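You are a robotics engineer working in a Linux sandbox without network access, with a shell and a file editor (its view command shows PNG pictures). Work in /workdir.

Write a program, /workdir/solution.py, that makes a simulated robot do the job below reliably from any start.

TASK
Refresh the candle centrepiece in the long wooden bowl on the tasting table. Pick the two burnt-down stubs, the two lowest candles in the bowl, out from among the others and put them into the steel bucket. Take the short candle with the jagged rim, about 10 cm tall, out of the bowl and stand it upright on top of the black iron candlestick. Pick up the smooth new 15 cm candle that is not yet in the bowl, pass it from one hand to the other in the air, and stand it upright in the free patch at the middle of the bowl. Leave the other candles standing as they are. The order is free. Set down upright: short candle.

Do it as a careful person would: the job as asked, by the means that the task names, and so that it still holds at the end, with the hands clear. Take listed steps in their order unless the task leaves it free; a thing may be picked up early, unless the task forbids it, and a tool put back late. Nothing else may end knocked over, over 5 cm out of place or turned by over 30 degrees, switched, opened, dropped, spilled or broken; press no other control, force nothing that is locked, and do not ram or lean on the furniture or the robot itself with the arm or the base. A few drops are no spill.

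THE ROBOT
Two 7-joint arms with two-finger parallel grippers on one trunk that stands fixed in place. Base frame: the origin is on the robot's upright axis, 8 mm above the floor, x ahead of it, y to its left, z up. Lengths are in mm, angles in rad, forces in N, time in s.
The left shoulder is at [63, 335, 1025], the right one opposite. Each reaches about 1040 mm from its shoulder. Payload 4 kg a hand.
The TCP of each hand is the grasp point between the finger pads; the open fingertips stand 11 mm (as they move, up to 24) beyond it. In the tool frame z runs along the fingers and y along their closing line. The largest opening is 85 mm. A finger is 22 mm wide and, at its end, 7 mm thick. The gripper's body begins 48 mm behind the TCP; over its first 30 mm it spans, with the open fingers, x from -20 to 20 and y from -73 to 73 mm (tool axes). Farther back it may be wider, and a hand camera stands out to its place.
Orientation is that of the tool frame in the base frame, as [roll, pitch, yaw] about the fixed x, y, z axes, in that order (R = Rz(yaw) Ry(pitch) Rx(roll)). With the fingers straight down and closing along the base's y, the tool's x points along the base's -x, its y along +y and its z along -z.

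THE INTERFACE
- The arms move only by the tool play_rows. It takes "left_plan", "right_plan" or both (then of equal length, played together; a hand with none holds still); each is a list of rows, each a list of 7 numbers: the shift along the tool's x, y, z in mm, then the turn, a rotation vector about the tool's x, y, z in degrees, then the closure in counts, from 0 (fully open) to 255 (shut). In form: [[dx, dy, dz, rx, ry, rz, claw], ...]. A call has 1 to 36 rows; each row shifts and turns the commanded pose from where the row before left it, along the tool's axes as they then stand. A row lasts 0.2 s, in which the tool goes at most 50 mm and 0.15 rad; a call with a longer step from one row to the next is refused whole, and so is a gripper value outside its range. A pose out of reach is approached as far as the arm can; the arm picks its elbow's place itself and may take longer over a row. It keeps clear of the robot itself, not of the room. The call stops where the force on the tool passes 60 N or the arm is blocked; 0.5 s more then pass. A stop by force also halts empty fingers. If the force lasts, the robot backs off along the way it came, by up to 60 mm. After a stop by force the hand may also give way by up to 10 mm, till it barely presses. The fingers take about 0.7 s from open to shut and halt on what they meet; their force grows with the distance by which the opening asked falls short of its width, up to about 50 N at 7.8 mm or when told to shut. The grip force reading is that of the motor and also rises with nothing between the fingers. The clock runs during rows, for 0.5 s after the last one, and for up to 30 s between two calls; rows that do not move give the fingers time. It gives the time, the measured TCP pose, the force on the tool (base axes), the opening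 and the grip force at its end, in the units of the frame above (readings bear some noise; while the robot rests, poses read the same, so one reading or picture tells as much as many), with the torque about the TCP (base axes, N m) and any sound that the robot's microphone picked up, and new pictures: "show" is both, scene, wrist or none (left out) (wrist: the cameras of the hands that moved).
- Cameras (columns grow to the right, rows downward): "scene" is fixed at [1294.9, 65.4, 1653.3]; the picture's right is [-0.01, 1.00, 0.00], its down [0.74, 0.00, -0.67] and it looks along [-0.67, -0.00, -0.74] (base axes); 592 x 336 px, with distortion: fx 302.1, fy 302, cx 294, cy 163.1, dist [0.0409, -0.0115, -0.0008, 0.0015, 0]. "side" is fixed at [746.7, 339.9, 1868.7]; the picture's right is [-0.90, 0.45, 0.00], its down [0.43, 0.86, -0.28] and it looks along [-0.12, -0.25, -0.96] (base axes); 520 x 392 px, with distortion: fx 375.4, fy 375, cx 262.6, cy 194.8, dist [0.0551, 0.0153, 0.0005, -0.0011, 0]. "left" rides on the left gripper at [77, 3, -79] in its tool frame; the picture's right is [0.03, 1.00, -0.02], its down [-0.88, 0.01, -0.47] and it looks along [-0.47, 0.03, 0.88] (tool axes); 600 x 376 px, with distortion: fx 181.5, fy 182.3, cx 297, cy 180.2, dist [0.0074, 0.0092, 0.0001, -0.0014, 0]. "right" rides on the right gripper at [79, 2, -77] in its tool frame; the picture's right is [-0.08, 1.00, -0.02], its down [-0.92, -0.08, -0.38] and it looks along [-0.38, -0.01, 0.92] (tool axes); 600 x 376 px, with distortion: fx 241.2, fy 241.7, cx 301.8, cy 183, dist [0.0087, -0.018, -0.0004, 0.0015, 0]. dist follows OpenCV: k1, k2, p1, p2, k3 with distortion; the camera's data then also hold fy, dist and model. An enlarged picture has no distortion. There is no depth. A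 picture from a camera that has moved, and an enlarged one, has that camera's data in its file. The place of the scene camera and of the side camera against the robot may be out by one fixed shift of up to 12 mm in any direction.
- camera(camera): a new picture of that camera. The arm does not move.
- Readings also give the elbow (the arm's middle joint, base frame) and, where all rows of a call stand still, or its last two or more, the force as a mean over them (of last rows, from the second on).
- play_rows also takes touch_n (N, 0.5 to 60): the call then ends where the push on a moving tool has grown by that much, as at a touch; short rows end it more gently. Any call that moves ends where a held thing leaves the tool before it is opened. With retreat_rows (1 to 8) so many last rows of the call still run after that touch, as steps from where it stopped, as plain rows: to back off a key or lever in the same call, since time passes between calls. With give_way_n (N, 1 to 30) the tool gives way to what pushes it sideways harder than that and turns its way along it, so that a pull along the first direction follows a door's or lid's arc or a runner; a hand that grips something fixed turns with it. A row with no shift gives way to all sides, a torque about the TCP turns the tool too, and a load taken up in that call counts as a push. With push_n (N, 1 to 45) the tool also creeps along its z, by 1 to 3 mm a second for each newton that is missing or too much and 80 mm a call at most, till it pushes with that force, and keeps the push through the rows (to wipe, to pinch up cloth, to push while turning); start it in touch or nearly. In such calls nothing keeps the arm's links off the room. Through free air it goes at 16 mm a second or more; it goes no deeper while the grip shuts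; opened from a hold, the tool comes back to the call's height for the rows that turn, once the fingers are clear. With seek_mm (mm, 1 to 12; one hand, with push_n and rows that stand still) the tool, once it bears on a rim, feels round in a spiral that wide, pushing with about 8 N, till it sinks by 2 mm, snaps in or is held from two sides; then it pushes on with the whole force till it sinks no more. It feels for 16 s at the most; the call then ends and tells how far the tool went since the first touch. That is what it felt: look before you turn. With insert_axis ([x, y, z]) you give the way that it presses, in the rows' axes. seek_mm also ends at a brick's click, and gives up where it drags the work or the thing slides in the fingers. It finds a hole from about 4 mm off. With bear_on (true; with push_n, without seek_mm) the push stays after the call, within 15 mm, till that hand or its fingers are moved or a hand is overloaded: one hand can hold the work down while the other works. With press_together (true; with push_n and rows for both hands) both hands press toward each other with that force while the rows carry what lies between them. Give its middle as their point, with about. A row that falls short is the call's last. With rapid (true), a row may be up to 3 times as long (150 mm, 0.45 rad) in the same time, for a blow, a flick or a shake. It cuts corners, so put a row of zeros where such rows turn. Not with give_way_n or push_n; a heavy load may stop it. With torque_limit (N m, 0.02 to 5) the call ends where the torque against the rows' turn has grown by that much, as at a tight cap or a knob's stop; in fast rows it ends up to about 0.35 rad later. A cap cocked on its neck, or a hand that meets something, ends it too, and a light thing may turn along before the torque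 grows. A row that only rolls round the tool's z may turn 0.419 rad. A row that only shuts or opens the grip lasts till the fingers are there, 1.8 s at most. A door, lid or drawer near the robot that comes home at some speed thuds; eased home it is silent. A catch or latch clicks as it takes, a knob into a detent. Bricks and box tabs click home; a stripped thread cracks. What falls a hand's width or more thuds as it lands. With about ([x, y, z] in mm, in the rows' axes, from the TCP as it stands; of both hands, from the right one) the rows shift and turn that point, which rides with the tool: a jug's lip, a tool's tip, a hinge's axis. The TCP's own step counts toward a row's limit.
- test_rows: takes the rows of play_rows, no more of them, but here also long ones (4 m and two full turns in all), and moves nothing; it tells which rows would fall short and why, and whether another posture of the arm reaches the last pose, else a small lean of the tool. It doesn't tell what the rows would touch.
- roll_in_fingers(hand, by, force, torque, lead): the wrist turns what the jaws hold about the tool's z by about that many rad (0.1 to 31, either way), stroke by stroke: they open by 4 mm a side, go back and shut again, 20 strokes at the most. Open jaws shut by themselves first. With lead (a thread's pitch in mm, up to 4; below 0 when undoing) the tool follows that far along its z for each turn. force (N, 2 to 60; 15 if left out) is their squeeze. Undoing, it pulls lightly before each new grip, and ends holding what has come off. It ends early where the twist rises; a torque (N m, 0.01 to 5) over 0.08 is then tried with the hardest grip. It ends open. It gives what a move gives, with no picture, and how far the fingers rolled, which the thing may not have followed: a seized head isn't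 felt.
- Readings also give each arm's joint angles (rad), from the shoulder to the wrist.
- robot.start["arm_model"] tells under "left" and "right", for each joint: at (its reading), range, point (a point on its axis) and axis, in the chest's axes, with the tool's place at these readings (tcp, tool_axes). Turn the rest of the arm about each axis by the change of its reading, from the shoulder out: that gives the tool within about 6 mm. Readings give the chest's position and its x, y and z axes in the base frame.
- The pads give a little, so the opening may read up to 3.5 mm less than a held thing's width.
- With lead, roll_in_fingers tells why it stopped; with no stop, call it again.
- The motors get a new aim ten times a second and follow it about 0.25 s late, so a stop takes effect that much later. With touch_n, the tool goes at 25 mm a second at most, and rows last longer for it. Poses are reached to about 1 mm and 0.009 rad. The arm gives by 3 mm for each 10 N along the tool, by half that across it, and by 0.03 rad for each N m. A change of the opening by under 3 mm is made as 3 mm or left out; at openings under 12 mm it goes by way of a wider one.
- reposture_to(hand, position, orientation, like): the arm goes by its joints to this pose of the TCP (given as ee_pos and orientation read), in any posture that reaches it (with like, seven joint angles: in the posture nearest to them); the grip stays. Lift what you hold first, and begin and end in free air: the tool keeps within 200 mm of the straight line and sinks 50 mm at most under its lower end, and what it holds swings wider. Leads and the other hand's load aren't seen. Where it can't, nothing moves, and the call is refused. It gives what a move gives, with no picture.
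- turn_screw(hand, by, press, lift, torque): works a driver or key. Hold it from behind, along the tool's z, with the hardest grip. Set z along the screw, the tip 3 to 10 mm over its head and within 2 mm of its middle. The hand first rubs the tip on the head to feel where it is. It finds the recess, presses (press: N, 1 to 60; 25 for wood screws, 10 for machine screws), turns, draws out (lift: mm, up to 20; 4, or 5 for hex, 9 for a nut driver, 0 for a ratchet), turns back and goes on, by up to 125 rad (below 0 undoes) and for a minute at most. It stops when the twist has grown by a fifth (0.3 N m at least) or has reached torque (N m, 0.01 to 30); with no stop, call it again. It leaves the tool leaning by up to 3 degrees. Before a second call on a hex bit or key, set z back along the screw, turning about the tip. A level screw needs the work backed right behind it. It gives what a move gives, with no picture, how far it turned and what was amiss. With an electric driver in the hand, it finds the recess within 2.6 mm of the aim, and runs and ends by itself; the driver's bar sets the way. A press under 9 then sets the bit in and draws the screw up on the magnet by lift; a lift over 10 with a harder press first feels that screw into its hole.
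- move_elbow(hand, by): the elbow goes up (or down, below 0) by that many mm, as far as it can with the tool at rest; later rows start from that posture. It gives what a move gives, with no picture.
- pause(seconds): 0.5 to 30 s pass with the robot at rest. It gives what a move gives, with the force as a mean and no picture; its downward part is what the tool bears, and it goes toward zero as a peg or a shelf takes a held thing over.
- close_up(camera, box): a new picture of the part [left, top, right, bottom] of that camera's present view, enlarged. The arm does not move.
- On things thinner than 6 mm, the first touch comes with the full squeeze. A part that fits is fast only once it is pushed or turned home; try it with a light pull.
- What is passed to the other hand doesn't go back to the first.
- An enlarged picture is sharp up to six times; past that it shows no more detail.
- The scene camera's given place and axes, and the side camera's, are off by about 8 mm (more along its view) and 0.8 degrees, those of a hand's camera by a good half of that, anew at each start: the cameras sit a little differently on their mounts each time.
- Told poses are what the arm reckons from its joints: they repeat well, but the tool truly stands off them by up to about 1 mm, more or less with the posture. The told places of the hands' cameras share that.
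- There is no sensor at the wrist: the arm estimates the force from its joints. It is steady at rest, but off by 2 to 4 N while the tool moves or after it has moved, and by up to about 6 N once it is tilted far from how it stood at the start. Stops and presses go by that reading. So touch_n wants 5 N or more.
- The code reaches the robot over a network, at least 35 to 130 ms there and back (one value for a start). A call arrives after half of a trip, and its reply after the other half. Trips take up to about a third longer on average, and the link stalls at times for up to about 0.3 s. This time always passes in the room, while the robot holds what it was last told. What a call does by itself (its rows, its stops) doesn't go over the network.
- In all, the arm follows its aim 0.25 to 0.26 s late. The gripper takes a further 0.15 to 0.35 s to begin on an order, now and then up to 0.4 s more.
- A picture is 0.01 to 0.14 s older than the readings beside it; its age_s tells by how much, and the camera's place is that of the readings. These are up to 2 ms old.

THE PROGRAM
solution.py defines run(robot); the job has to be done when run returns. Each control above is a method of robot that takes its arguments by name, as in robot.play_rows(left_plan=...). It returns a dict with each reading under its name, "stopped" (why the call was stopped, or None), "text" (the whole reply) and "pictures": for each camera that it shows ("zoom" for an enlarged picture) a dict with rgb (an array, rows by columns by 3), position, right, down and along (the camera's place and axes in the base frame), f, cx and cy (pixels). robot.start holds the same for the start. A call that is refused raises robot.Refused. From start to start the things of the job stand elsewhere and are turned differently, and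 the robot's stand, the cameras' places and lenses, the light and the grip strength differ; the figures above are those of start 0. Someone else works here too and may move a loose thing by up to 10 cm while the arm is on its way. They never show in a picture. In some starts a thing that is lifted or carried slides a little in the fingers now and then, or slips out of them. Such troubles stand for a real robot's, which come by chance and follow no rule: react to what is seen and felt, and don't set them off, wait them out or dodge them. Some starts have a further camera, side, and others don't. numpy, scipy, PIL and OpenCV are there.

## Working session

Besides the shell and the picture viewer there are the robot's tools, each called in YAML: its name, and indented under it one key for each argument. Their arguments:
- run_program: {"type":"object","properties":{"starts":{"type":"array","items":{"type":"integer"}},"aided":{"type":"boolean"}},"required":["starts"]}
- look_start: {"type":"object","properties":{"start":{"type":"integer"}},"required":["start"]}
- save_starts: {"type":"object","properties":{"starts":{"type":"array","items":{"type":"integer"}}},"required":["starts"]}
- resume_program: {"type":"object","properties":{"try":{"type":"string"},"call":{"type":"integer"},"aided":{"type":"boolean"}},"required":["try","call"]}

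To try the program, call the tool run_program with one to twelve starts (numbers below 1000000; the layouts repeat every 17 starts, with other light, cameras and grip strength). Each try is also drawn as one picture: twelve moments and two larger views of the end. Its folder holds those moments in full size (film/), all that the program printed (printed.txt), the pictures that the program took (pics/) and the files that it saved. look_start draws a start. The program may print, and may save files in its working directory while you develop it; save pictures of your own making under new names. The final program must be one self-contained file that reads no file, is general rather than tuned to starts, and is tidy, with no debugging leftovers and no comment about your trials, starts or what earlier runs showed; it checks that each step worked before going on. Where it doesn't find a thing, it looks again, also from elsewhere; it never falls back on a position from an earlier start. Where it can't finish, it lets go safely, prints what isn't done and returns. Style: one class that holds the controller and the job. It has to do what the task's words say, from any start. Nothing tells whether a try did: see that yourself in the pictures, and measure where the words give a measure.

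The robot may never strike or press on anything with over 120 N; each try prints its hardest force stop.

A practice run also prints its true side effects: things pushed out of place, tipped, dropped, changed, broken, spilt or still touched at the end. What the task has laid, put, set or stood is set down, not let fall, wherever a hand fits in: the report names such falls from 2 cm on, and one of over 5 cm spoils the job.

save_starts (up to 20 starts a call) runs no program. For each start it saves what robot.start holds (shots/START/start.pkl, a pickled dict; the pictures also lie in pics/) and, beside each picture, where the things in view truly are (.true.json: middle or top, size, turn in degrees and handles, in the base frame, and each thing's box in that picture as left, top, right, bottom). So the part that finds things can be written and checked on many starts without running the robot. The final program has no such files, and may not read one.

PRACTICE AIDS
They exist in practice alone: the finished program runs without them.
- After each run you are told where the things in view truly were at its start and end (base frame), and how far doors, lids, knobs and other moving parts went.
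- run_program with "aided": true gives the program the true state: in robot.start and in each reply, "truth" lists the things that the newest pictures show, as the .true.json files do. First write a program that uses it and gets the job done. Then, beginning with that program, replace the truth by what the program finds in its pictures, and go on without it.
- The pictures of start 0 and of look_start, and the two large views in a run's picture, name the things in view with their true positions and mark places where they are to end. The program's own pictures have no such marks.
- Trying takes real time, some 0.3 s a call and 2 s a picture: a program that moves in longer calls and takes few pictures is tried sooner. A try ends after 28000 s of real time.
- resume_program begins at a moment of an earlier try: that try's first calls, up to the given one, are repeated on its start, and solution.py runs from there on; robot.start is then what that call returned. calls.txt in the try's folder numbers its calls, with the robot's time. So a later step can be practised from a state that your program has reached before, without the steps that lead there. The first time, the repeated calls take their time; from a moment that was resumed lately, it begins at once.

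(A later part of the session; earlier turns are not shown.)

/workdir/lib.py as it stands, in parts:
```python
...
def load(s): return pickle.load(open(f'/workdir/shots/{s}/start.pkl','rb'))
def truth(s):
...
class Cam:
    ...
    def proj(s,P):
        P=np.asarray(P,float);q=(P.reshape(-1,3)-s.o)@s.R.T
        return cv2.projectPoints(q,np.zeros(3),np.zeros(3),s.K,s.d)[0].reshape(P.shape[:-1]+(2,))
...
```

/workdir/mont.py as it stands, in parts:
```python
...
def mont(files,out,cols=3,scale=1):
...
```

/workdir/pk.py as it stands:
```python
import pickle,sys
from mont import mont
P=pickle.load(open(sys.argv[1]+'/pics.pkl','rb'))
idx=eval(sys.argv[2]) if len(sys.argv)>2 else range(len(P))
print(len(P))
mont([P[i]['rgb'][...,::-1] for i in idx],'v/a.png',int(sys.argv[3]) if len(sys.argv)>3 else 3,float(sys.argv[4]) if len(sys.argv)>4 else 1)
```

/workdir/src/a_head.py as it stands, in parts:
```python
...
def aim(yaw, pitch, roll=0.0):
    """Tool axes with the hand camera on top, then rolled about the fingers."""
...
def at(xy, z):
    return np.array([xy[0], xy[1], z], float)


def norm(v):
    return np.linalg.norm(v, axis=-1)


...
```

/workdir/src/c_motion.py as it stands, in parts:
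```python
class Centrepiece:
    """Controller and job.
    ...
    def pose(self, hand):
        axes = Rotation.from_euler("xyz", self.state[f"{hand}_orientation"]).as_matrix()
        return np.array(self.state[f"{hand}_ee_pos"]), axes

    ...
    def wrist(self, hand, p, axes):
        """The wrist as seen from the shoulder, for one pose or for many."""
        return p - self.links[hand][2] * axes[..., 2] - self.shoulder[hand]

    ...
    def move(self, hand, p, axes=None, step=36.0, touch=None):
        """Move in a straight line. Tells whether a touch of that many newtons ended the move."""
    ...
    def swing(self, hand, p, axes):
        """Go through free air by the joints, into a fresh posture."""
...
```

resume_program:
  try: "009_start16"
  call: 126
  aided: true

```text
start 16: the program ran to its end; ended at 187 s after 9 calls; force stops 0; side effects: spare candle is still touched; picture: runs/010_start16/film.png
truly, at the start (base frame, mm): candle stub middle [924.0, -175.0, 837.0], turned -162.0 degrees; steel spittoon middle [659.0, 112.0, 838.0], turned -179.0 degrees; candle stub middle [1003.0, -228.0, 833.0], turned -111.0 degrees; short ragged candle middle [982.0, -88.0, 859.0], turned 123.0 degrees; iron candlestick middle [614.0, -150.0, 863.0], turned -178.0 degrees; new pillar candle middle [604.0, -409.0, 837.0], turned -177.0 degrees; dough bowl's middle top [944.0, -473.0, 807.0], turned 177.0 degrees
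truly, at the end (base frame, mm): candle stub middle [660.0, 116.0, 796.0], turned -132.0 degrees; steel spittoon middle [656.0, 109.0, 838.0], turned -179.0 degrees; candle stub middle [654.0, 112.0, 849.0], turned -70.0 degrees; short ragged candle middle [982.0, -88.0, 859.0], turned 123.0 degrees; iron candlestick middle [614.0, -150.0, 863.0], turned -178.0 degrees; new pillar candle middle [597.0, -404.0, 838.0], turned -177.0 degrees; dough bowl's middle top [944.0, -473.0, 807.0], turned 177.0 degrees; tall thick candle middle [917.0, -321.0, 887.0], turned 177.0 degrees; long wooden dough bowl middle [942.0, -513.0, 804.0], turned 177.0 degrees; short thick candle middle [928.0, -658.0, 869.0], turned 177.0 degrees; red damask chair middle [530.0, -199.0, 494.0], turned 93.0 degrees; tall pillar candle middle [989.0, -595.0, 901.0], turned 177.0 degrees; tapestry table runner middle [957.0, -622.0, 763.0], its own corners [[1225.0, 784.0, 763.0], [866.0, 805.0, 763.0], [690.0, -2024.0, 763.0], [1049.0, -2046.0, 763.0]], 100% lying open; tall dripped candle middle [1038.0, -337.0, 900.0], turned 177.0 degrees
'right_orientation', 'right_contact_force', 'right_mean force', 'right_wrist_torque', 'right_opening', 'right_finger_force', 'right_joint angles', 'right_elbow', "left joints allow a turn about the tool's z of", 'chest position', 'chest axes', 'truth', 'pictures', 'arm_model']
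180.4 [603.3, -407.6, 892.0] pitch 45.5 F [5.1, 0.4, 2.4] q [0.778, 1.271, -0.703, 0.569, 0.894, 0.672, -0.314] [350.0, 53.0, 1153.2] None
180.4 [500.0, -640.2, 1302.1] pitch 50.1 F [0.2, 0.9, -0.5] q [-0.578, 0.094, 0.051, 1.166, -0.019, 1.185, 0.019] [91.2, -355.8, 1444.1] None
every row is in reach
181.4 [601.5, -407.4, 891.9] pitch 46.1 F [2.5, 1.3, -4.1] q [0.782, 1.274, -0.71, 0.553, 0.883, 0.691, -0.297] [348.8, 51.8, 1152.0] None
182.3 [601.8, -405.9, 892.0] pitch 46.6 F [2.8, 2.2, -4.1] q [0.785, 1.274, -0.714, 0.541, 0.878, 0.709, -0.288] [349.1, 50.9, 1152.1] None
183.8 [600.4, -406.7, 892.3] pitch 46.9 F [2.0, 2.0, -3.4] q [0.789, 1.276, -0.707, 0.531, 0.864, 0.719, -0.278] [346.9, 49.9, 1151.0] stopped in row 2 (left hand): the arm was blocked; the commanded pose is now the measured one
184.8 [599.9, -404.8, 892.6] pitch 47.7 F [1.7, 1.6, -4.1] q [0.792, 1.279, -0.716, 0.51, 0.853, 0.745, -0.262] [347.0, 49.0, 1150.2] None
185.7 [598.5, -404.0, 892.7] pitch 48.3 F [1.6, 1.7, -4.2] q [0.798, 1.281, -0.717, 0.496, 0.846, 0.764, -0.251] [346.1, 47.1, 1149.2] None
187.2 [598.1, -403.9, 892.9] pitch 48.6 F [1.9, 0.7, -4.4] q [0.801, 1.283, -0.712, 0.483, 0.831, 0.775, -0.239] [345.3, 46.1, 1148.0] stopped in row 2 (left hand): the arm was blocked; the commanded pose is now the measured one
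t: 187.2
left_ee_pos: [598.1, -403.9, 892.9]
left_orientation: [3.133, -0.722, -0.937]
left_contact_force: [1.9, 0.7, -4.4]
left_wrist_torque: [-0.11, 0.08, -0.37]
left_opening: 73.5
left_finger_force: 31.4
left_joint angles: [0.801, 1.283, -0.712, 0.483, 0.831, 0.775, -0.239]
left_elbow: [345.3, 46.1, 1148.0]
right_ee_pos: [500.0, -640.2, 1302.0]
right_orientation: [-3.14, -0.696, -0.609]
right_contact_force: [0.0, 1.0, -0.4]
right_wrist_torque: [0.1, 0.05, -0.01]
right_opening: 84.7
right_finger_force: 0.0
right_joint angles: [-0.578, 0.094, 0.051, 1.166, -0.019, 1.185, 0.019]
right_elbow: [91.2, -355.8, 1444.1]
left joints allow a turn about the tool's z of: [3.316, -2.967]
chest position: [0.0, -0.1, 1024.9]
chest axes: [[1.0, 0.0, -0.0001], [0.0, 1.0, 0.0], [0.0001, 0.0, 1.0]]
stops so far: 2
stopped in row 2 (left hand): the arm was blocked; the commanded pose is now the measured one
```

```bash
cd /workdir && cat src/a_head.py src/c_motion.py > solution.py && cat >> solution.py <<'EOF'

np.set_printoptions(precision=2, suppress=True, linewidth=200)
def run(robot):
    j = Centrepiece(robot); h='left'; j.asked[h]=0
    print(j.shoulder, j.links)
    def M():
        p,R = j.pose(h); S=j.shoulder[h]; e=np.array(j.state[h+'_elbow'])-S; w=j.wrist(h,p,R); t=p-S
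        q1=j.state[h+'_joint angles'][0]; u=np.array([np.cos(-q1),np.sin(-q1),0])
        e,w,t=e@u,w@u,t@u
        m=1.1636*e*(99.6+328.3)/421+0.9302*(e+(w-e)*75.5/314)+0.6781*(e+(w-e)*272.3/314)+0.6781*(w+(t-w)*45.5/310)+0.5*(w+(t-w)*135.7/310)+1.05*(w+(t-w)*212/310)
        return int(e),int(w),int(t),round(m/1000,3)
    def show(tag):
        r=j.state; p,R=j.pose(h)
        print(tag, p, 'pitch', round(np.degrees(np.arcsin(-R[2,2])),1), 'F', r[h+'_contact_force'], 'q2', r[h+'_joint angles'][1], M(), (r.get('stopped') or '')[:20])
    def go(p,R,step=12):
        try: j.move(h,p,R,step=step)
        except RuntimeError as e: pass
    p,R=j.pose(h); show('0'); u=(p-j.shoulder[h])*[1,1,0]; u/=norm(u)
    for i in range(1,9):
        go(at(p-10*i*u, j.pose(h)[0][2]+4),R,6); show('in')
    go(at(p-120*u,1150),R,20); show('up'); print(robot.pause(seconds=1)['left_mean force'])
    for pitch in (46,16):
        R=aim(10,pitch); u=aim(10,0)[:,2]; S=j.shoulder[h]; z=1080-310*np.sin(np.radians(pitch))+90
        j.swing(h,at(S+700*u,1150),R); print(robot.pause(seconds=1)['left_mean force'])
        d0=310*np.cos(np.radians(pitch))
        for w in range(620,730,12):
            go(at(S+(w+d0)*u,z),R); show('out')
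            if j.pose(h)[0][2]<z-25: break
            go(at(S+(w+d0)*u,z+15),R,6); show('  up')
        go(at(S+700*u,j.pose(h)[0][2]),R); show('back'); go(at(S+700*u,1150),R)
EOF
```

```text
(no output)
```

resume_program:
  try: "009_start16"
  call: 126
  aided: true

```text
start 16: the program ran to its end; ended at 277 s after 40 calls; force stops 0; side effects: spare candle is still touched; picture: runs/011_start16/film.png
truly, at the start (base frame, mm): candle stub middle [924.0, -175.0, 837.0], turned -162.0 degrees; steel spittoon middle [659.0, 112.0, 838.0], turned -179.0 degrees; candle stub middle [1003.0, -228.0, 833.0], turned -111.0 degrees; short ragged candle middle [982.0, -88.0, 859.0], turned 123.0 degrees; iron candlestick middle [614.0, -150.0, 863.0], turned -178.0 degrees; new pillar candle middle [604.0, -409.0, 837.0], turned -177.0 degrees; dough bowl's middle top [944.0, -473.0, 807.0], turned 177.0 degrees
truly, at the end (base frame, mm): candle stub middle [660.0, 116.0, 796.0], turned -132.0 degrees; steel spittoon middle [656.0, 109.0, 838.0], turned -179.0 degrees; candle stub middle [654.0, 112.0, 849.0], turned -70.0 degrees; short ragged candle middle [982.0, -88.0, 859.0], turned 123.0 degrees; iron candlestick middle [614.0, -150.0, 863.0], turned -178.0 degrees; new pillar candle middle [778.0, 455.0, 1107.0], turned -109.0 degrees; dough bowl's middle top [944.0, -473.0, 807.0], turned 177.0 degrees
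 947. ] pitch 46.2 F [-1.1, 0.6, -6.3] q2 0.899 (328, 621, 835, np.float64(2.762)) 
  up [881.6 474.9 962.2] pitch 45.8 F [-0.2, 1.5, -6.9] q2 0.878 (323, 618, 834, np.float64(2.744)) 
out [894.7 477.1 947.1] pitch 45.9 F [-0.2, 1.2, -6.2] q2 0.927 (337, 632, 847, np.float64(2.812)) 
  up [894.4 476.9 962.6] pitch 45.9 F [0.1, 1.7, -7.7] q2 0.913 (333, 631, 847, np.float64(2.803)) 
out [906.3 479.2 946.7] pitch 45.9 F [-1.3, 1.6, -4.7] q2 0.96 (345, 643, 859, np.float64(2.864)) 
  up [906.5 479.1 961.2] pitch 46.3 F [-0.3, 2.8, -7.3] q2 0.951 (342, 645, 859, np.float64(2.862)) 
out [917.8 481.  947.7] pitch 46.0 F [-0.4, 1.5, -6.7] q2 0.995 (352, 656, 871, np.float64(2.915)) 
  up [918.2 481.6 961.9] pitch 46.1 F [-0.3, 1.8, -7.0] q2 0.986 (351, 656, 871, np.float64(2.915)) 
out [930.4 482.8 947.1] pitch 46.0 F [-2.0, 2.9, -5.4] q2 1.035 (362, 668, 883, np.float64(2.972)) 
  up [929.5 483.7 962. ] pitch 46.0 F [-0.3, 2.9, -6.7] q2 1.021 (358, 667, 882, np.float64(2.963)) 
out [942.  485.6 946.8] pitch 45.9 F [-0.2, 3.8, -6.0] q2 1.075 (370, 680, 895, np.float64(3.024)) 
  up [940.8 485.1 954.5] pitch 46.3 F [-0.5, 2.4, -7.8] q2 1.072 (369, 680, 894, np.float64(3.021)) 
out [948.3 486.3 893.8] pitch 49.4 F [-0.4, 2.9, -5.9] q2 1.189 (391, 700, 901, np.float64(3.112)) stopped in row 7 (le
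back [748.3 450.9 895. ] pitch 46.2 F [-0.2, 2.0, -6.5] q2 0.695 (269, 484, 698, np.float64(2.229)) 
[-1.17, 3.04, -7.58]
out [ 964.4  489.2 1085.3] pitch 15.9 F [-1.6, 3.0, -9.0] q2 0.897 (329, 620, 918, np.float64(2.847)) 
  up [ 964.3  489.5 1099.3] pitch 15.7 F [-1.4, 2.2, -8.7] q2 0.883 (324, 620, 918, np.float64(2.837)) 
out [ 975.6  491.1 1084.7] pitch 16.3 F [-1.1, 3.4, -6.5] q2 0.927 (335, 632, 929, np.float64(2.896)) 
  up [ 975.2  492.1 1099.5] pitch 16.0 F [-1.9, 1.9, -6.8] q2 0.913 (333, 631, 929, np.float64(2.889)) 
out [ 987.9  493.1 1084.3] pitch 15.9 F [-2.5, 3.3, -6.6] q2 0.962 (345, 644, 942, np.float64(2.951)) 
  up [ 988.5  493.8 1098.4] pitch 16.5 F [-1.6, 3.4, -7.6] q2 0.951 (343, 646, 942, np.float64(2.951)) 
out [ 999.4  495.3 1081.2] pitch 16.4 F [-2.0, 2.8, -5.4] q2 0.998 (354, 656, 953, np.float64(3.006)) 
  up [1000.4  496.9 1072.6] pitch 17.5 F [-1.7, 3.2, -7.6] q2 1.012 (356, 659, 955, np.float64(3.018)) stopped in row 5 (le
out [1004.9  496.4  893.8] pitch 27.0 F [-0.5, 3.5, -3.7] q2 1.234 (397, 683, 959, np.float64(3.15)) stopped in row 7 (le
back [754.1 452.5 915.1] pitch 13.7 F [-0.3, 3.8, -7.0] q2 0.88 (324, 404, 704, np.float64(2.183))
```

```bash
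cd /workdir && head -14 runs/011_start16/printed.txt | cut -c1-220; cat > t5.py <<'EOF'
from lib import *
S={'L':np.array([60,330]),'R':np.array([60,-330])}
for s in range(17):
    T=truth(s); st=load(s)
    sh={h[0].upper():np.array(st['arm_model'][h]['point'][0][:2])+st['chest position'][:2] for h in ('left','right')}
    print(s,' '.join(f"{k}:{np.linalg.norm(T[k]['c'][:2]-sh['L']):.0f}/{np.linalg.norm(T[k]['c'][:2]-sh['R']):.0f}" for k in ('mid','new','rag','stubA','stubB','stick','bucket')), T['mid']['c'])
EOF
python3 t5.py; for s in 0 1 2 3 8 12; do echo == $s; grep -B3 -A3 "^LOAD" runs/009_start$s/printed.txt | awk '/^LOAD/{printf "%s %s | ", $2,$3} /^play|^repo/{match($0,/F \[[^]]*\]/); split(substr($0,RSTART+3,RLENGTH-4),a,","); printf "%s ", a[3]} /^--/{print ""}'; echo; done
```

```text
{'left': array([  60. ,  329.9, 1024.9]), 'right': array([  60. , -330.1, 1024.9])} {'left': array([420.79, 314.42, 309.5 ]), 'right': array([420.86, 314.35, 309.5 ])}
0 [ 603.3 -407.6  892. ] pitch 45.5 F [5.1, 0.4, 2.4] q2 1.271 (400, 690, 904, np.float64(3.114)) 
in [ 596.  -400.4  891.7] pitch 45.6 F [1.3, -0.5, -2.3] q2 1.237 (396, 678, 891, np.float64(3.069)) 
in [ 592.2 -390.1  891.6] pitch 45.8 F [1.6, 1.7, -4.7] q2 1.203 (391, 667, 879, np.float64(3.025)) 
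in [ 586.1 -384.7  903. ] pitch 45.4 F [2.8, 1.6, -6.9] q2 1.164 (384, 656, 869, np.float64(2.978)) 
in [ 579.6 -374.8  906.3] pitch 45.3 F [1.9, 0.5, -5.9] q2 1.126 (378, 642, 854, np.float64(2.922)) 
in [ 573.3 -366.9  910. ] pitch 45.6 F [2.0, -0.5, -7.3] q2 1.093 (371, 632, 843, np.float64(2.878)) 
in [ 567.9 -359.3  914.5] pitch 45.6 F [0.8, 0.1, -6.1] q2 1.068 (367, 621, 831, np.float64(2.832)) 
in [ 561.7 -352.   918.9] pitch 45.4 F [3.1, 0.2, -5.8] q2 1.038 (360, 609, 819, np.float64(2.783)) 
in [ 555.5 -343.1  922.5] pitch 45.4 F [2.6, 1.1, -6.5] q2 1.005 (353, 598, 807, np.float64(2.735)) 
up [ 531.5 -311.2 1149.6] pitch 45.3 F [2.8, 1.6, -8.2] q2 0.792 (296, 553, 762, np.float64(2.487)) 
[2.88, 1.58, -8.01]
[-1.07, 2.52, -6.78]
out [883.2 473.3 947. ] pitch 46.2 F [-1.1, 0.6, -6.3] q2 0.899 (328, 621, 835, np.float64(2.762)) 
0 mid:1019/882 new:721/570 rag:923/1046 stubA:870/933 stubB:956/985 stick:578/694 bucket:556/882 [ 932. -197.  797.]
1 mid:1112/911 new:831/570 rag:921/975 stubA:914/904 stubB:1025/984 stick:653/637 bucket:566/826 [ 971. -308.  813.]
2 mid:1026/940 new:719/611 rag:883/1060 stubA:854/980 stubB:953/1027 stick:578/727 bucket:534/891 [ 978. -127.  803.]
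3 mid:1104/909 new:834/589 rag:939/1000 stubA:919/920 stubB:1030/991 stick:643/641 bucket:546/792 [ 968. -298.  799.]
4 mid:1060/865 new:772/541 rag:911/975 stubA:884/898 stubB:1000/962 stick:606/646 bucket:578/841 [ 924. -285.  811.]
5 mid:1031/901 new:727/586 rag:924/1051 stubA:875/961 stubB:986/1022 stick:598/712 bucket:558/904 [ 950. -190.  803.]
6 mid:1094/839 new:801/499 rag:932/941 stubA:909/853 stubB:1027/937 stick:638/592 bucket:549/761 [ 898. -374.  808.]
7 mid:1038/875 new:750/556 rag:888/989 stubA:870/908 stubB:981/993 stick:585/665 bucket:542/843 [ 930. -236.  814.]
8 mid:949/981 new:616/684 rag:882/1159 stubA:833/1066 stubB:945/1125 stick:544/853 bucket:579/1042 [966.  46. 803.]
9 mid:1268/906 new:1005/564 rag:1059/912 stubA:1061/853 stubB:1162/942 stick:827/574 bucket:671/682 [ 926. -596.  806.]
10 mid:1133/858 new:837/514 rag:968/945 stubA:938/857 stubB:1052/930 stick:673/586 bucket:580/780 [ 914. -414.  805.]
11 mid:993/900 new:675/583 rag:870/1042 stubA:836/959 stubB:939/1021 stick:555/727 bucket:541/916 [ 938. -133.  800.]
12 mid:1144/865 new:857/536 rag:963/937 stubA:948/861 stubB:1068/940 stick:685/596 bucket:596/780 [ 920. -424.  799.]
13 mid:1003/883 new:698/562 rag:874/1018 stubA:848/936 stubB:955/996 stick:571/709 bucket:547/906 [ 929. -171.  803.]
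14 mid:979/898 new:688/597 rag:878/1063 stubA:814/942 stubB:915/1005 stick:538/719 bucket:500/919 [ 932. -115.  799.]
15 mid:1096/851 new:806/508 rag:942/953 stubA:925/869 stubB:1023/941 stick:645/609 bucket:538/771 [ 910. -362.  811.]
16 mid:1194/895 new:918/550 rag:1012/953 stubA:1001/878 stubB:1096/949 stick:733/583 bucket:637/744 [ 944. -473.  807.]
== 0
 1.4  -1.3 candle stub |  -1.1  -1.8 
 3.4  -1.5 candle stub |  -0.9  -1.2 
 1.4  -5.2 new pillar |  -4.4  -3.4  3.9 
 0.6  0.8  0.7 new pillar |  -0.4  0.9  2.9 
 2.1  -4.3 short ragged |  -2.9  -2.4  -1.8 short ragged |  -1.8  -0.5  1.0 
== 1
 -0.6  -3.5 candle stub |  -2.9  -1.7 
 -0.4  -1.3 candle stub |  -3.9  -2.2 
 1.1  -7.7 new pillar |  -7.0  -5.6  -1.6 
 -0.7  0.4  -1.6 new pillar |  0.3  -5.2  -4.2 
 -1.3  -4.9 short ragged |  -4.3  -3.0  -3.2 short ragged |  -2.0  -3.0  -1.9 
== 2
 -1.2  -3.1 candle stub |  -3.8  -1.8 
 2.6  -2.3 candle stub |  -2.8  -1.4 
 -0.3  -5.5 new pillar |  -7.7  -6.2  1.6 
 2.7  -1.1  -0.2 new pillar |  -0.8  -2.5  0.5 
 -1.7  -3.5 short ragged |  -5.2  -4.7  -4.6 short ragged |  -1.6  -2.6  -1.7 
== 3
 0.9  -2.4 candle stub |  -3.4  -2.1 
 -2.7  -3.6 candle stub |  -3.5  -2.9 
 -2.5  -8.3 new pillar |  -6.8  -6.9  -0.4 
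 0.4  -1.6  -2.6 new pillar |  -0.3  -6.0  -4.6 
 0.5  -3.3 short ragged |  -5.7  -4.2  -3.7 short ragged |  -4.8  -3.4  0.0 
== 8
 0.9  -2.0 candle stub |  -2.7  -1.0 
 0.4  -1.6 candle stub |  -0.8  -1.7 
 1.1  -4.8 new pillar |  -6.3  -7.8  0.8 
 2.5  -0.8  -1.3 new pillar |  0.4  0.8 
== 12
 1.8  -1.8 candle stub |  -1.0  -2.1 
 -0.8  -1.8 candle stub |  -0.7  -1.3 
 -1.1  -6.9 new pillar |  -6.1  -6.5  1.1 
 2.3  -1.0  -1.8 new pillar |  -0.3  -4.7  -3.4 
 -0.3  -3.2 short ragged |  -4.1  -4.0  -3.5 short ragged |  -4.0  -3.0  -2.3 
```

```bash
cd /workdir && python3 - <<'EOF'
import pickle
P=pickle.load(open('runs/009_start0/pics.pkl','rb'))
print([(i,p['cam'][0],p['tag'].replace('sight ','')[:9],int(p['zoom'])) for i,p in enumerate(P)])
EOF
cat mont.py; python3 pk.py runs/009_start0 "[0,1,2,4,5,6,3,8,9]" 3 1
```

```text
[(0, 'l', 's1', 0), (1, 'l', 's1c', 1), (2, 'l', 's1m', 1), (3, 'l', 'fingers', 1), (4, 'r', 's1', 0), (5, 'r', 's1c', 1), (6, 'r', 's1m', 1), (7, 'r', 'fingers', 1), (8, 'l', 's0', 0), (9, 'r', 's0', 0), (10, 'l', 's2', 0), (11, 'l', 's2c', 1), (12, 'l', 's2m', 1), (13, 'l', 'fingers', 1), (14, 'r', 's2', 0), (15, 'r', 's2c', 1), (16, 'r', 's2m', 1), (17, 'r', 'fingers', 1), (18, 'l', 'candle st', 0), (19, 'l', 'candle st', 1), (20, 'l', 'candle st', 0), (21, 'l', 'candle st', 1), (22, 'l', 'candle st', 0), (23, 'l', 'candle st', 1), (24, 'l', 'load', 0), (25, 'l', 'steel spi', 0), (26, 'l', 'steel spi', 1), (27, 'l', 'steel spi', 0), (28, 'l', 'steel spi', 1), (29, 'l', 'steel spi', 0), (30, 'l', 'steel spi', 1), (31, 'l', 'candle st', 0), (32, 'l', 'candle st', 1), (33, 'l', 'candle st', 0), (34, 'l', 'candle st', 1), (35, 'l', 'candle st', 0), (36, 'l', 'candle st', 1), (37, 'l', 'candle st', 0), (38, 'l', 'candle st', 1), (39, 'l', 'candle st',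 0), (40, 'l', 'candle st', 1), (41, 'l', 'candle st', 0), (42, 'l', 'candle st', 1), (43, 'l', 'candle st', 0), (44, 'l', 'candle st', 1), (45, 'l', 'load', 0), (46, 'l', 'steel spi', 0), (47, 'l', 'steel spi', 1), (48, 'l', 'steel spi', 0), (49, 'l', 'steel spi', 1), (50, 'l', 'steel spi', 0), (51, 'l', 'steel spi', 1), (52, 'l', 'new pilla', 0), (53, 'l', 'new pilla', 1), (54, 'l', 'new pilla', 0), (55, 'l', 'new pilla', 1), (56, 'l', 'new pilla', 0), (57, 'l', 'new pilla', 1), (58, 'l', 'load', 0), (59, 'r', 'offered', 0), (60, 'r', 'offered', 0), (61, 'r', 'load', 0), (62, 'r', 'new pilla', 0), (63, 'r', 'new pilla', 1), (64, 'l', 'short rag', 0), (65, 'l', 'short rag', 1), (66, 'l', 'short rag', 0), (67, 'l', 'short rag', 1), (68, 'l', 'short rag', 0), (69, 'l', 'short rag', 1), (70, 'l', 'load', 0), (71, 'l', 'iron cand', 0), (72, 'l', 'iron cand', 1), (73, 'l', 'load', 0), (74, 'l', 'short rag', 0), (75, 'l', 'short rag', 1)]
import cv2,numpy as np,sys
def mont(files,out,cols=3,scale=1):
    ims=[cv2.imread(f) if isinstance(f,str) else f for f in files]
    h=max(i.shape[0] for i in ims);w=max(i.shape[1] for i in ims)
    rows=(len(ims)+cols-1)//cols
    M=np.zeros((rows*h,cols*w,3),np.uint8)
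    for k,i in enumerate(ims):
        M[k//cols*h:k//cols*h+i.shape[0],k%cols*w:k%cols*w+i.shape[1]]=i
    if scale!=1: M=cv2.resize(M,None,fx=scale,fy=scale,interpolation=cv2.INTER_CUBIC if scale>1 else cv2.INTER_AREA)
    cv2.imwrite(out,M)
if __name__=='__main__':
    mont(sys.argv[4:],sys.argv[1],int(sys.argv[2]),float(sys.argv[3]))
76
```

View /workdir/v/a.png

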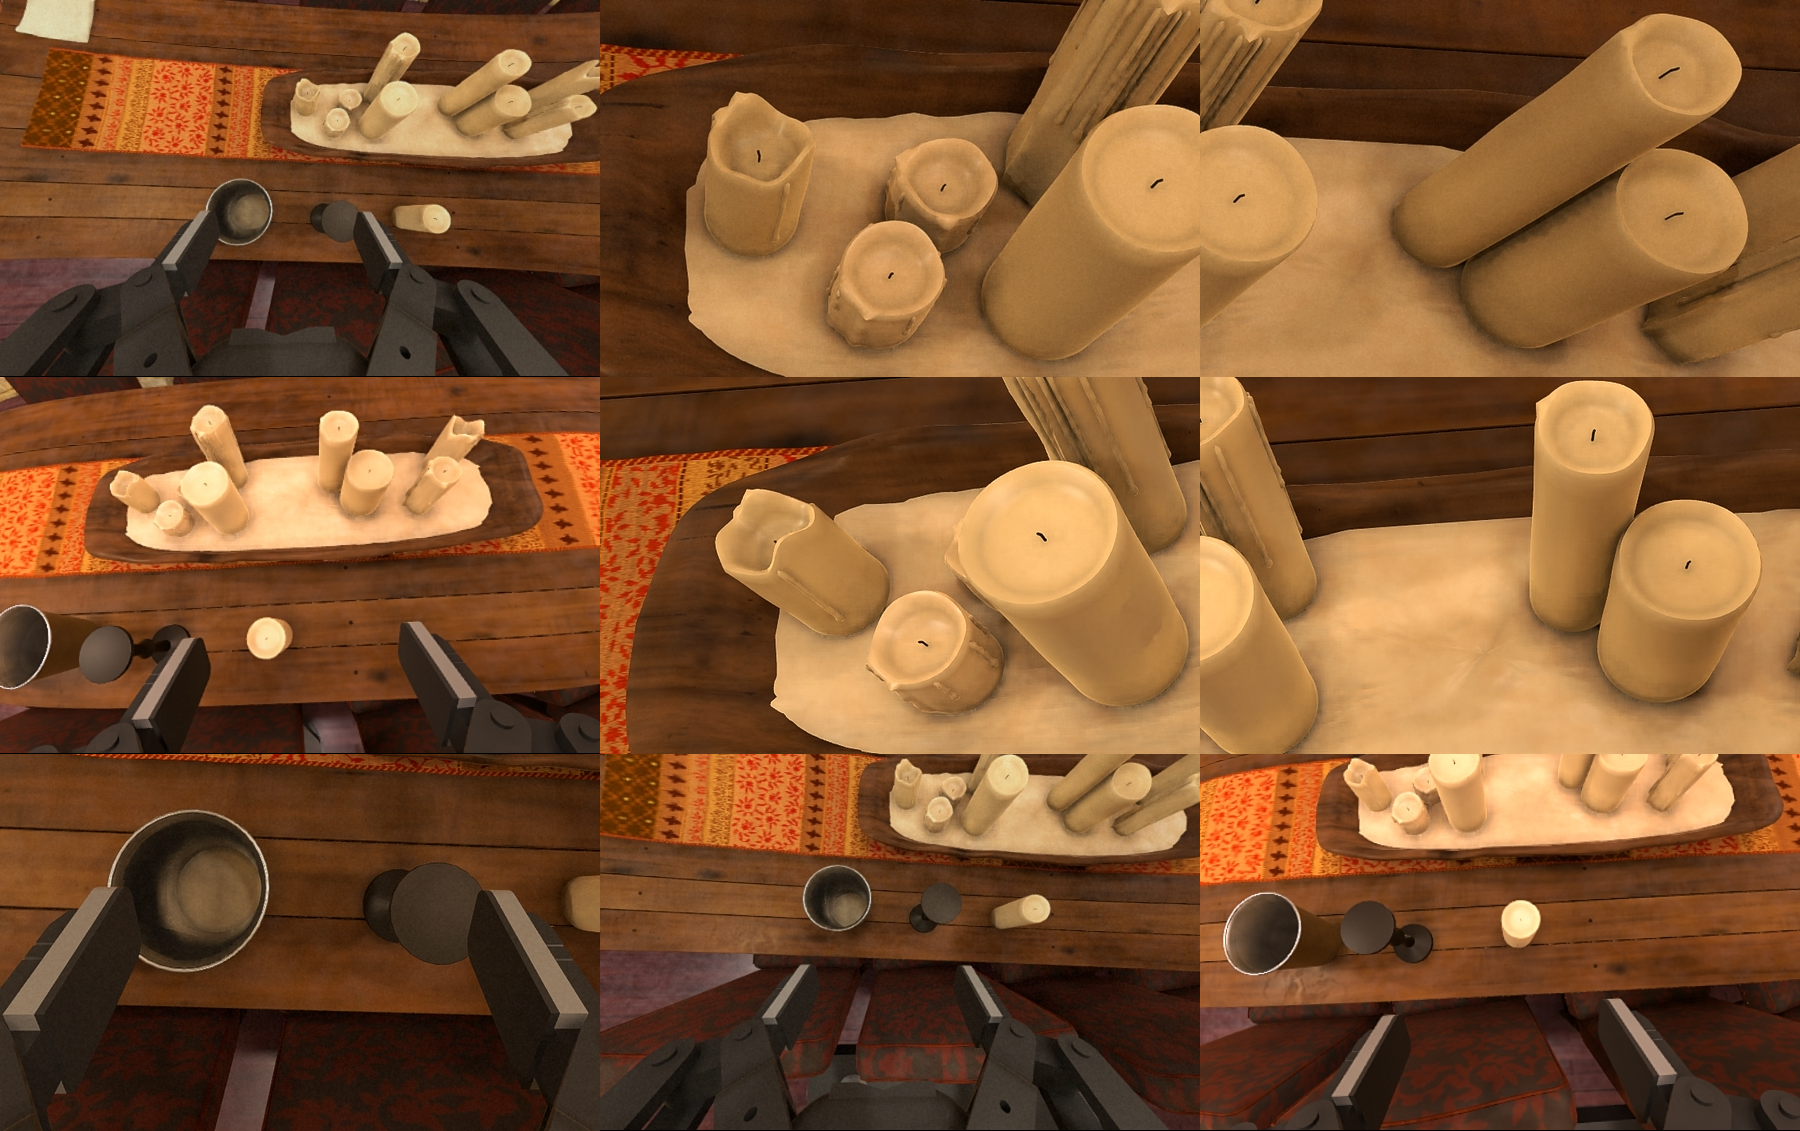

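```bash
cd /workdir && python3 pk.py runs/009_start0 "[10,14,18,20,22,24,25,27,29,35,37,43,48,50,54,56,58,59,60,61,62,66,68,70,71,73,74]" 4 0.75
```

```text
76
```

View /workdir/v/a.png

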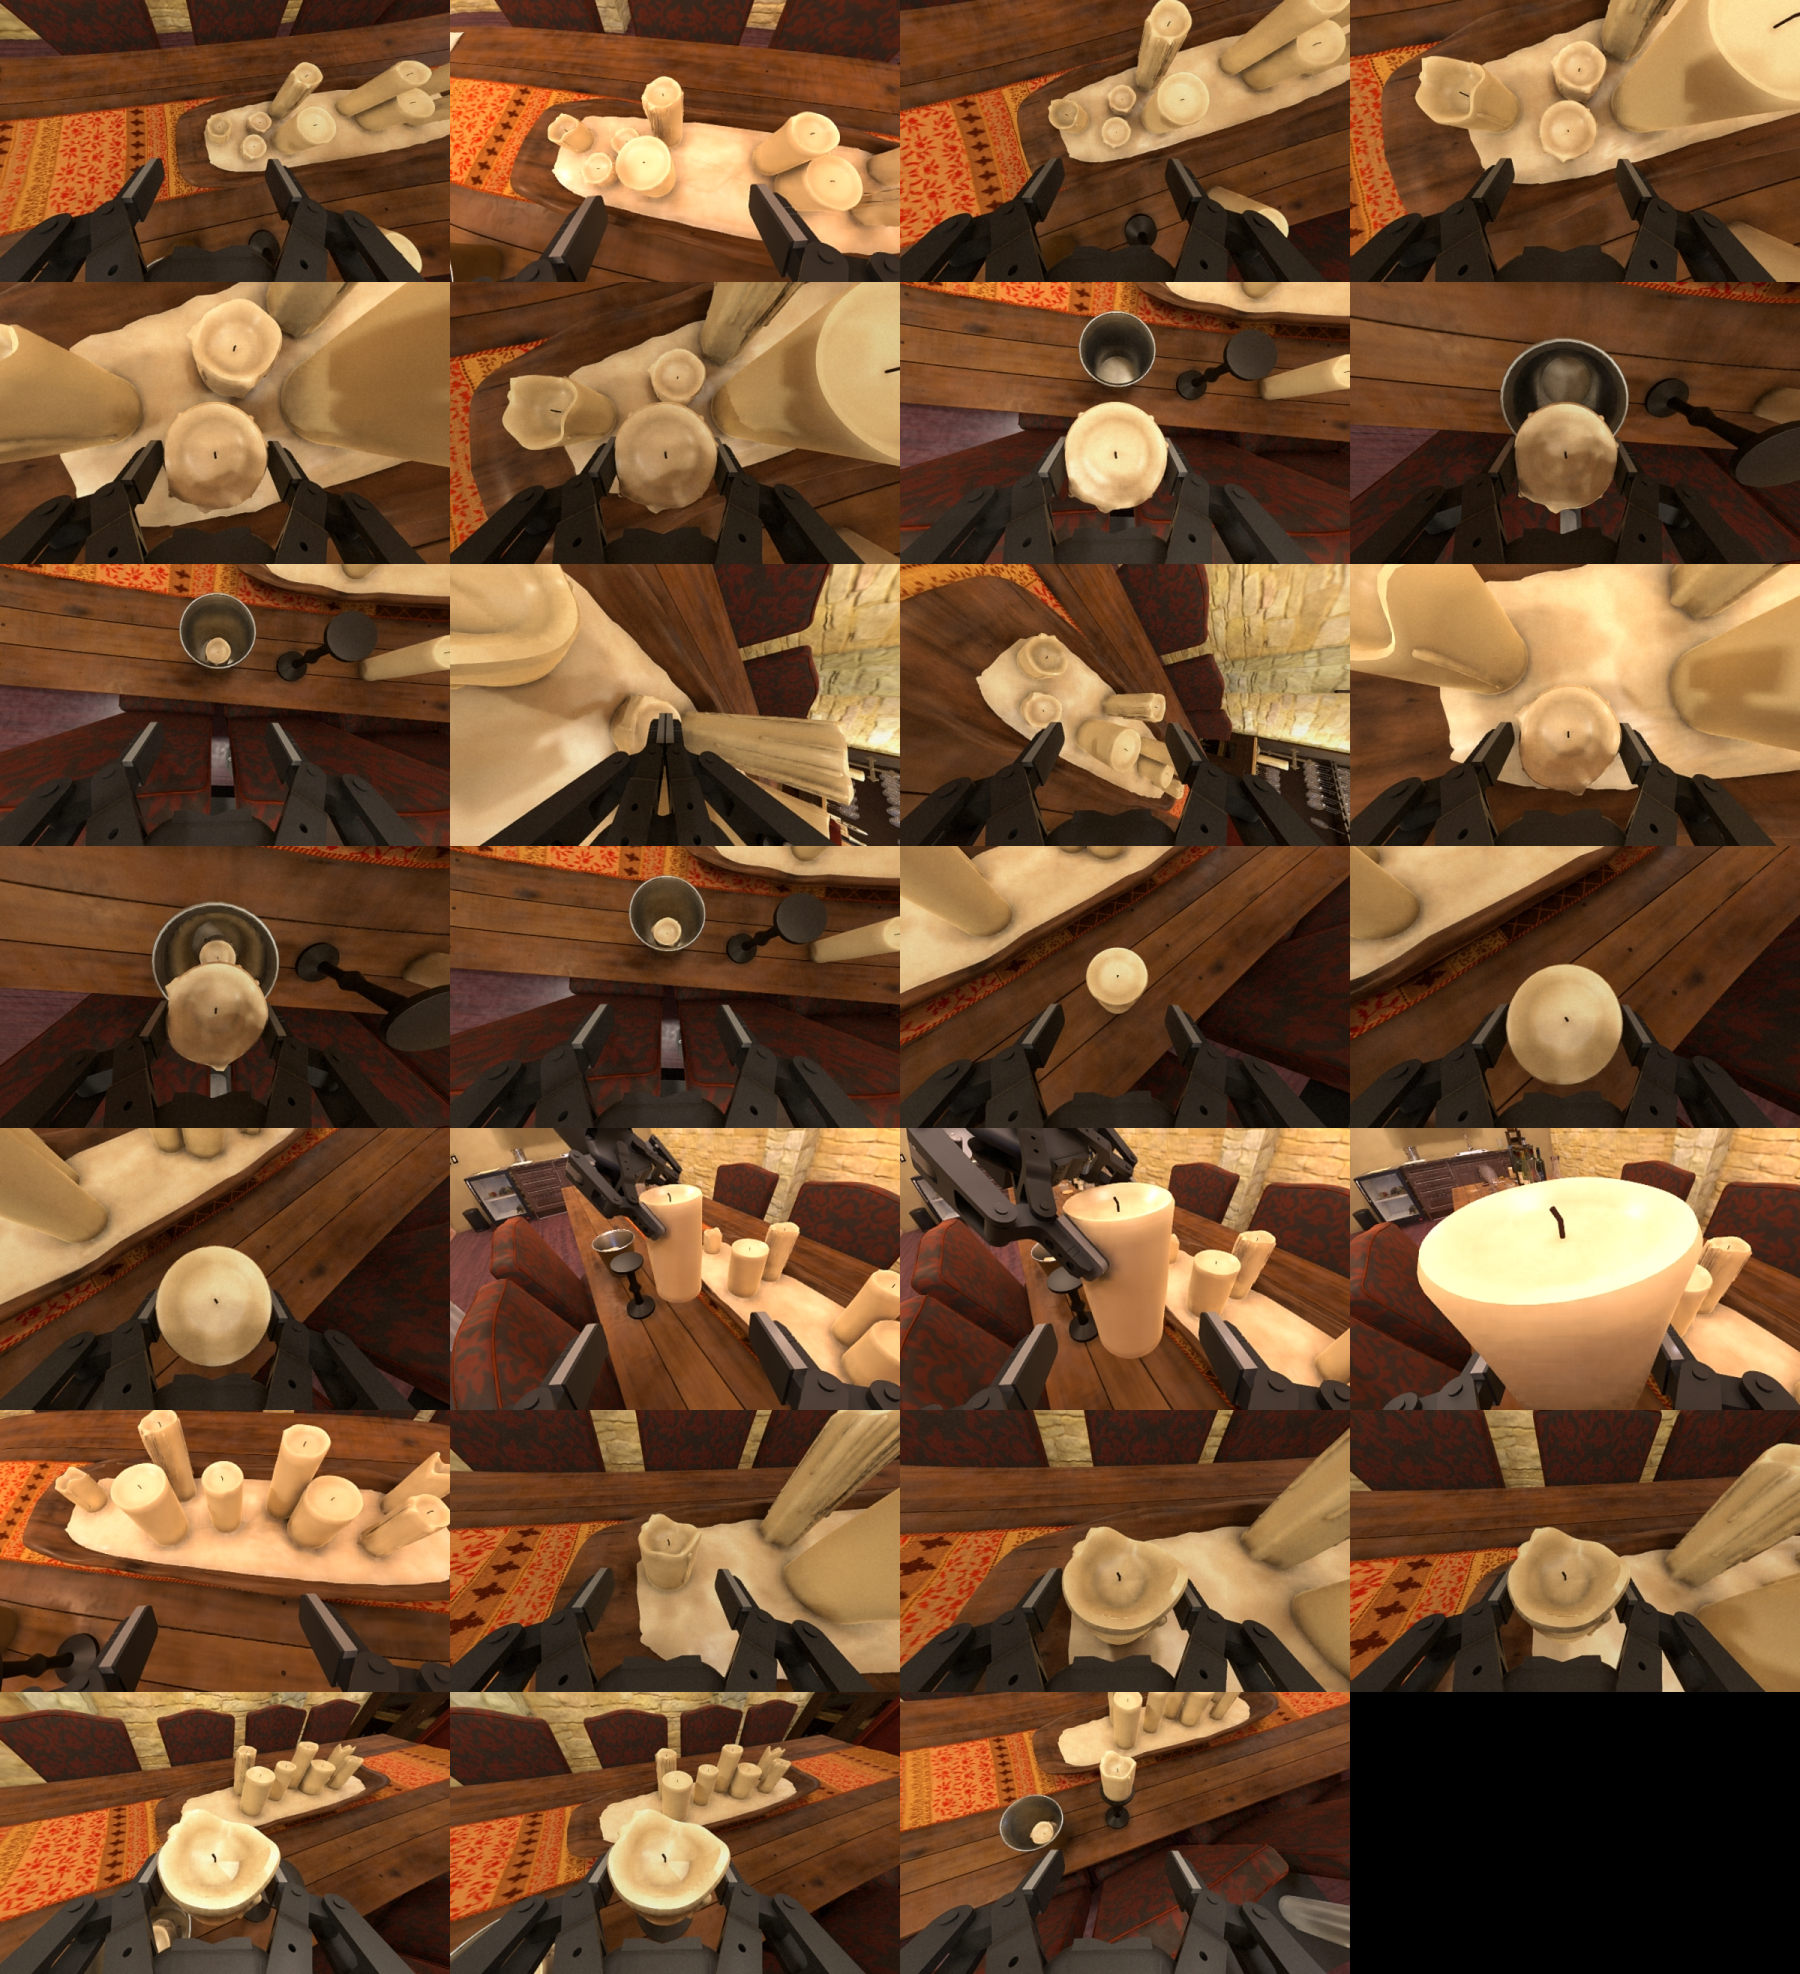

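```bash
cd /workdir && cat > dat.py <<'EOF'
import pickle, numpy as np, cv2
from mont import mont
RUNS=[0,1,2,3,8,9,12,16]
def pics(s,run='009'): return pickle.load(open(f'/workdir/runs/{run}_start{s}/pics.pkl','rb'))
def start(s,run='009'): return pickle.load(open(f'/workdir/runs/{run}_start{s}/start.pkl','rb'))
np.set_printoptions(precision=1, suppress=True, linewidth=200)
EOF
cat > t6.py <<'EOF'
from dat import *
from lib import Cam
ims=[]
for s in RUNS:
    for p in pics(s):
        if p['tag']=='fingers':
            c=Cam(p); t,R=p['poses'][p['cam']]
            y,z=np.meshgrid(np.arange(-66,66,.3),np.arange(25,-40,-.3))
            P=np.stack([np.full_like(y,11),y,z],-1)@R.T+t
            uv=c.proj(P).astype(np.float32)
            im=cv2.remap(p['rgb'],uv[...,0],uv[...,1],cv2.INTER_LINEAR)[...,::-1].copy()
            cv2.putText(im,f"{s}{p['cam'][0]} {p['opening'][p['cam']]}",(180,20),0,.5,(0,255,0))
            ims.append(im)
mont(ims,'v/a.png',4)
EOF
python3 t6.py
```

```text
(no output)
```

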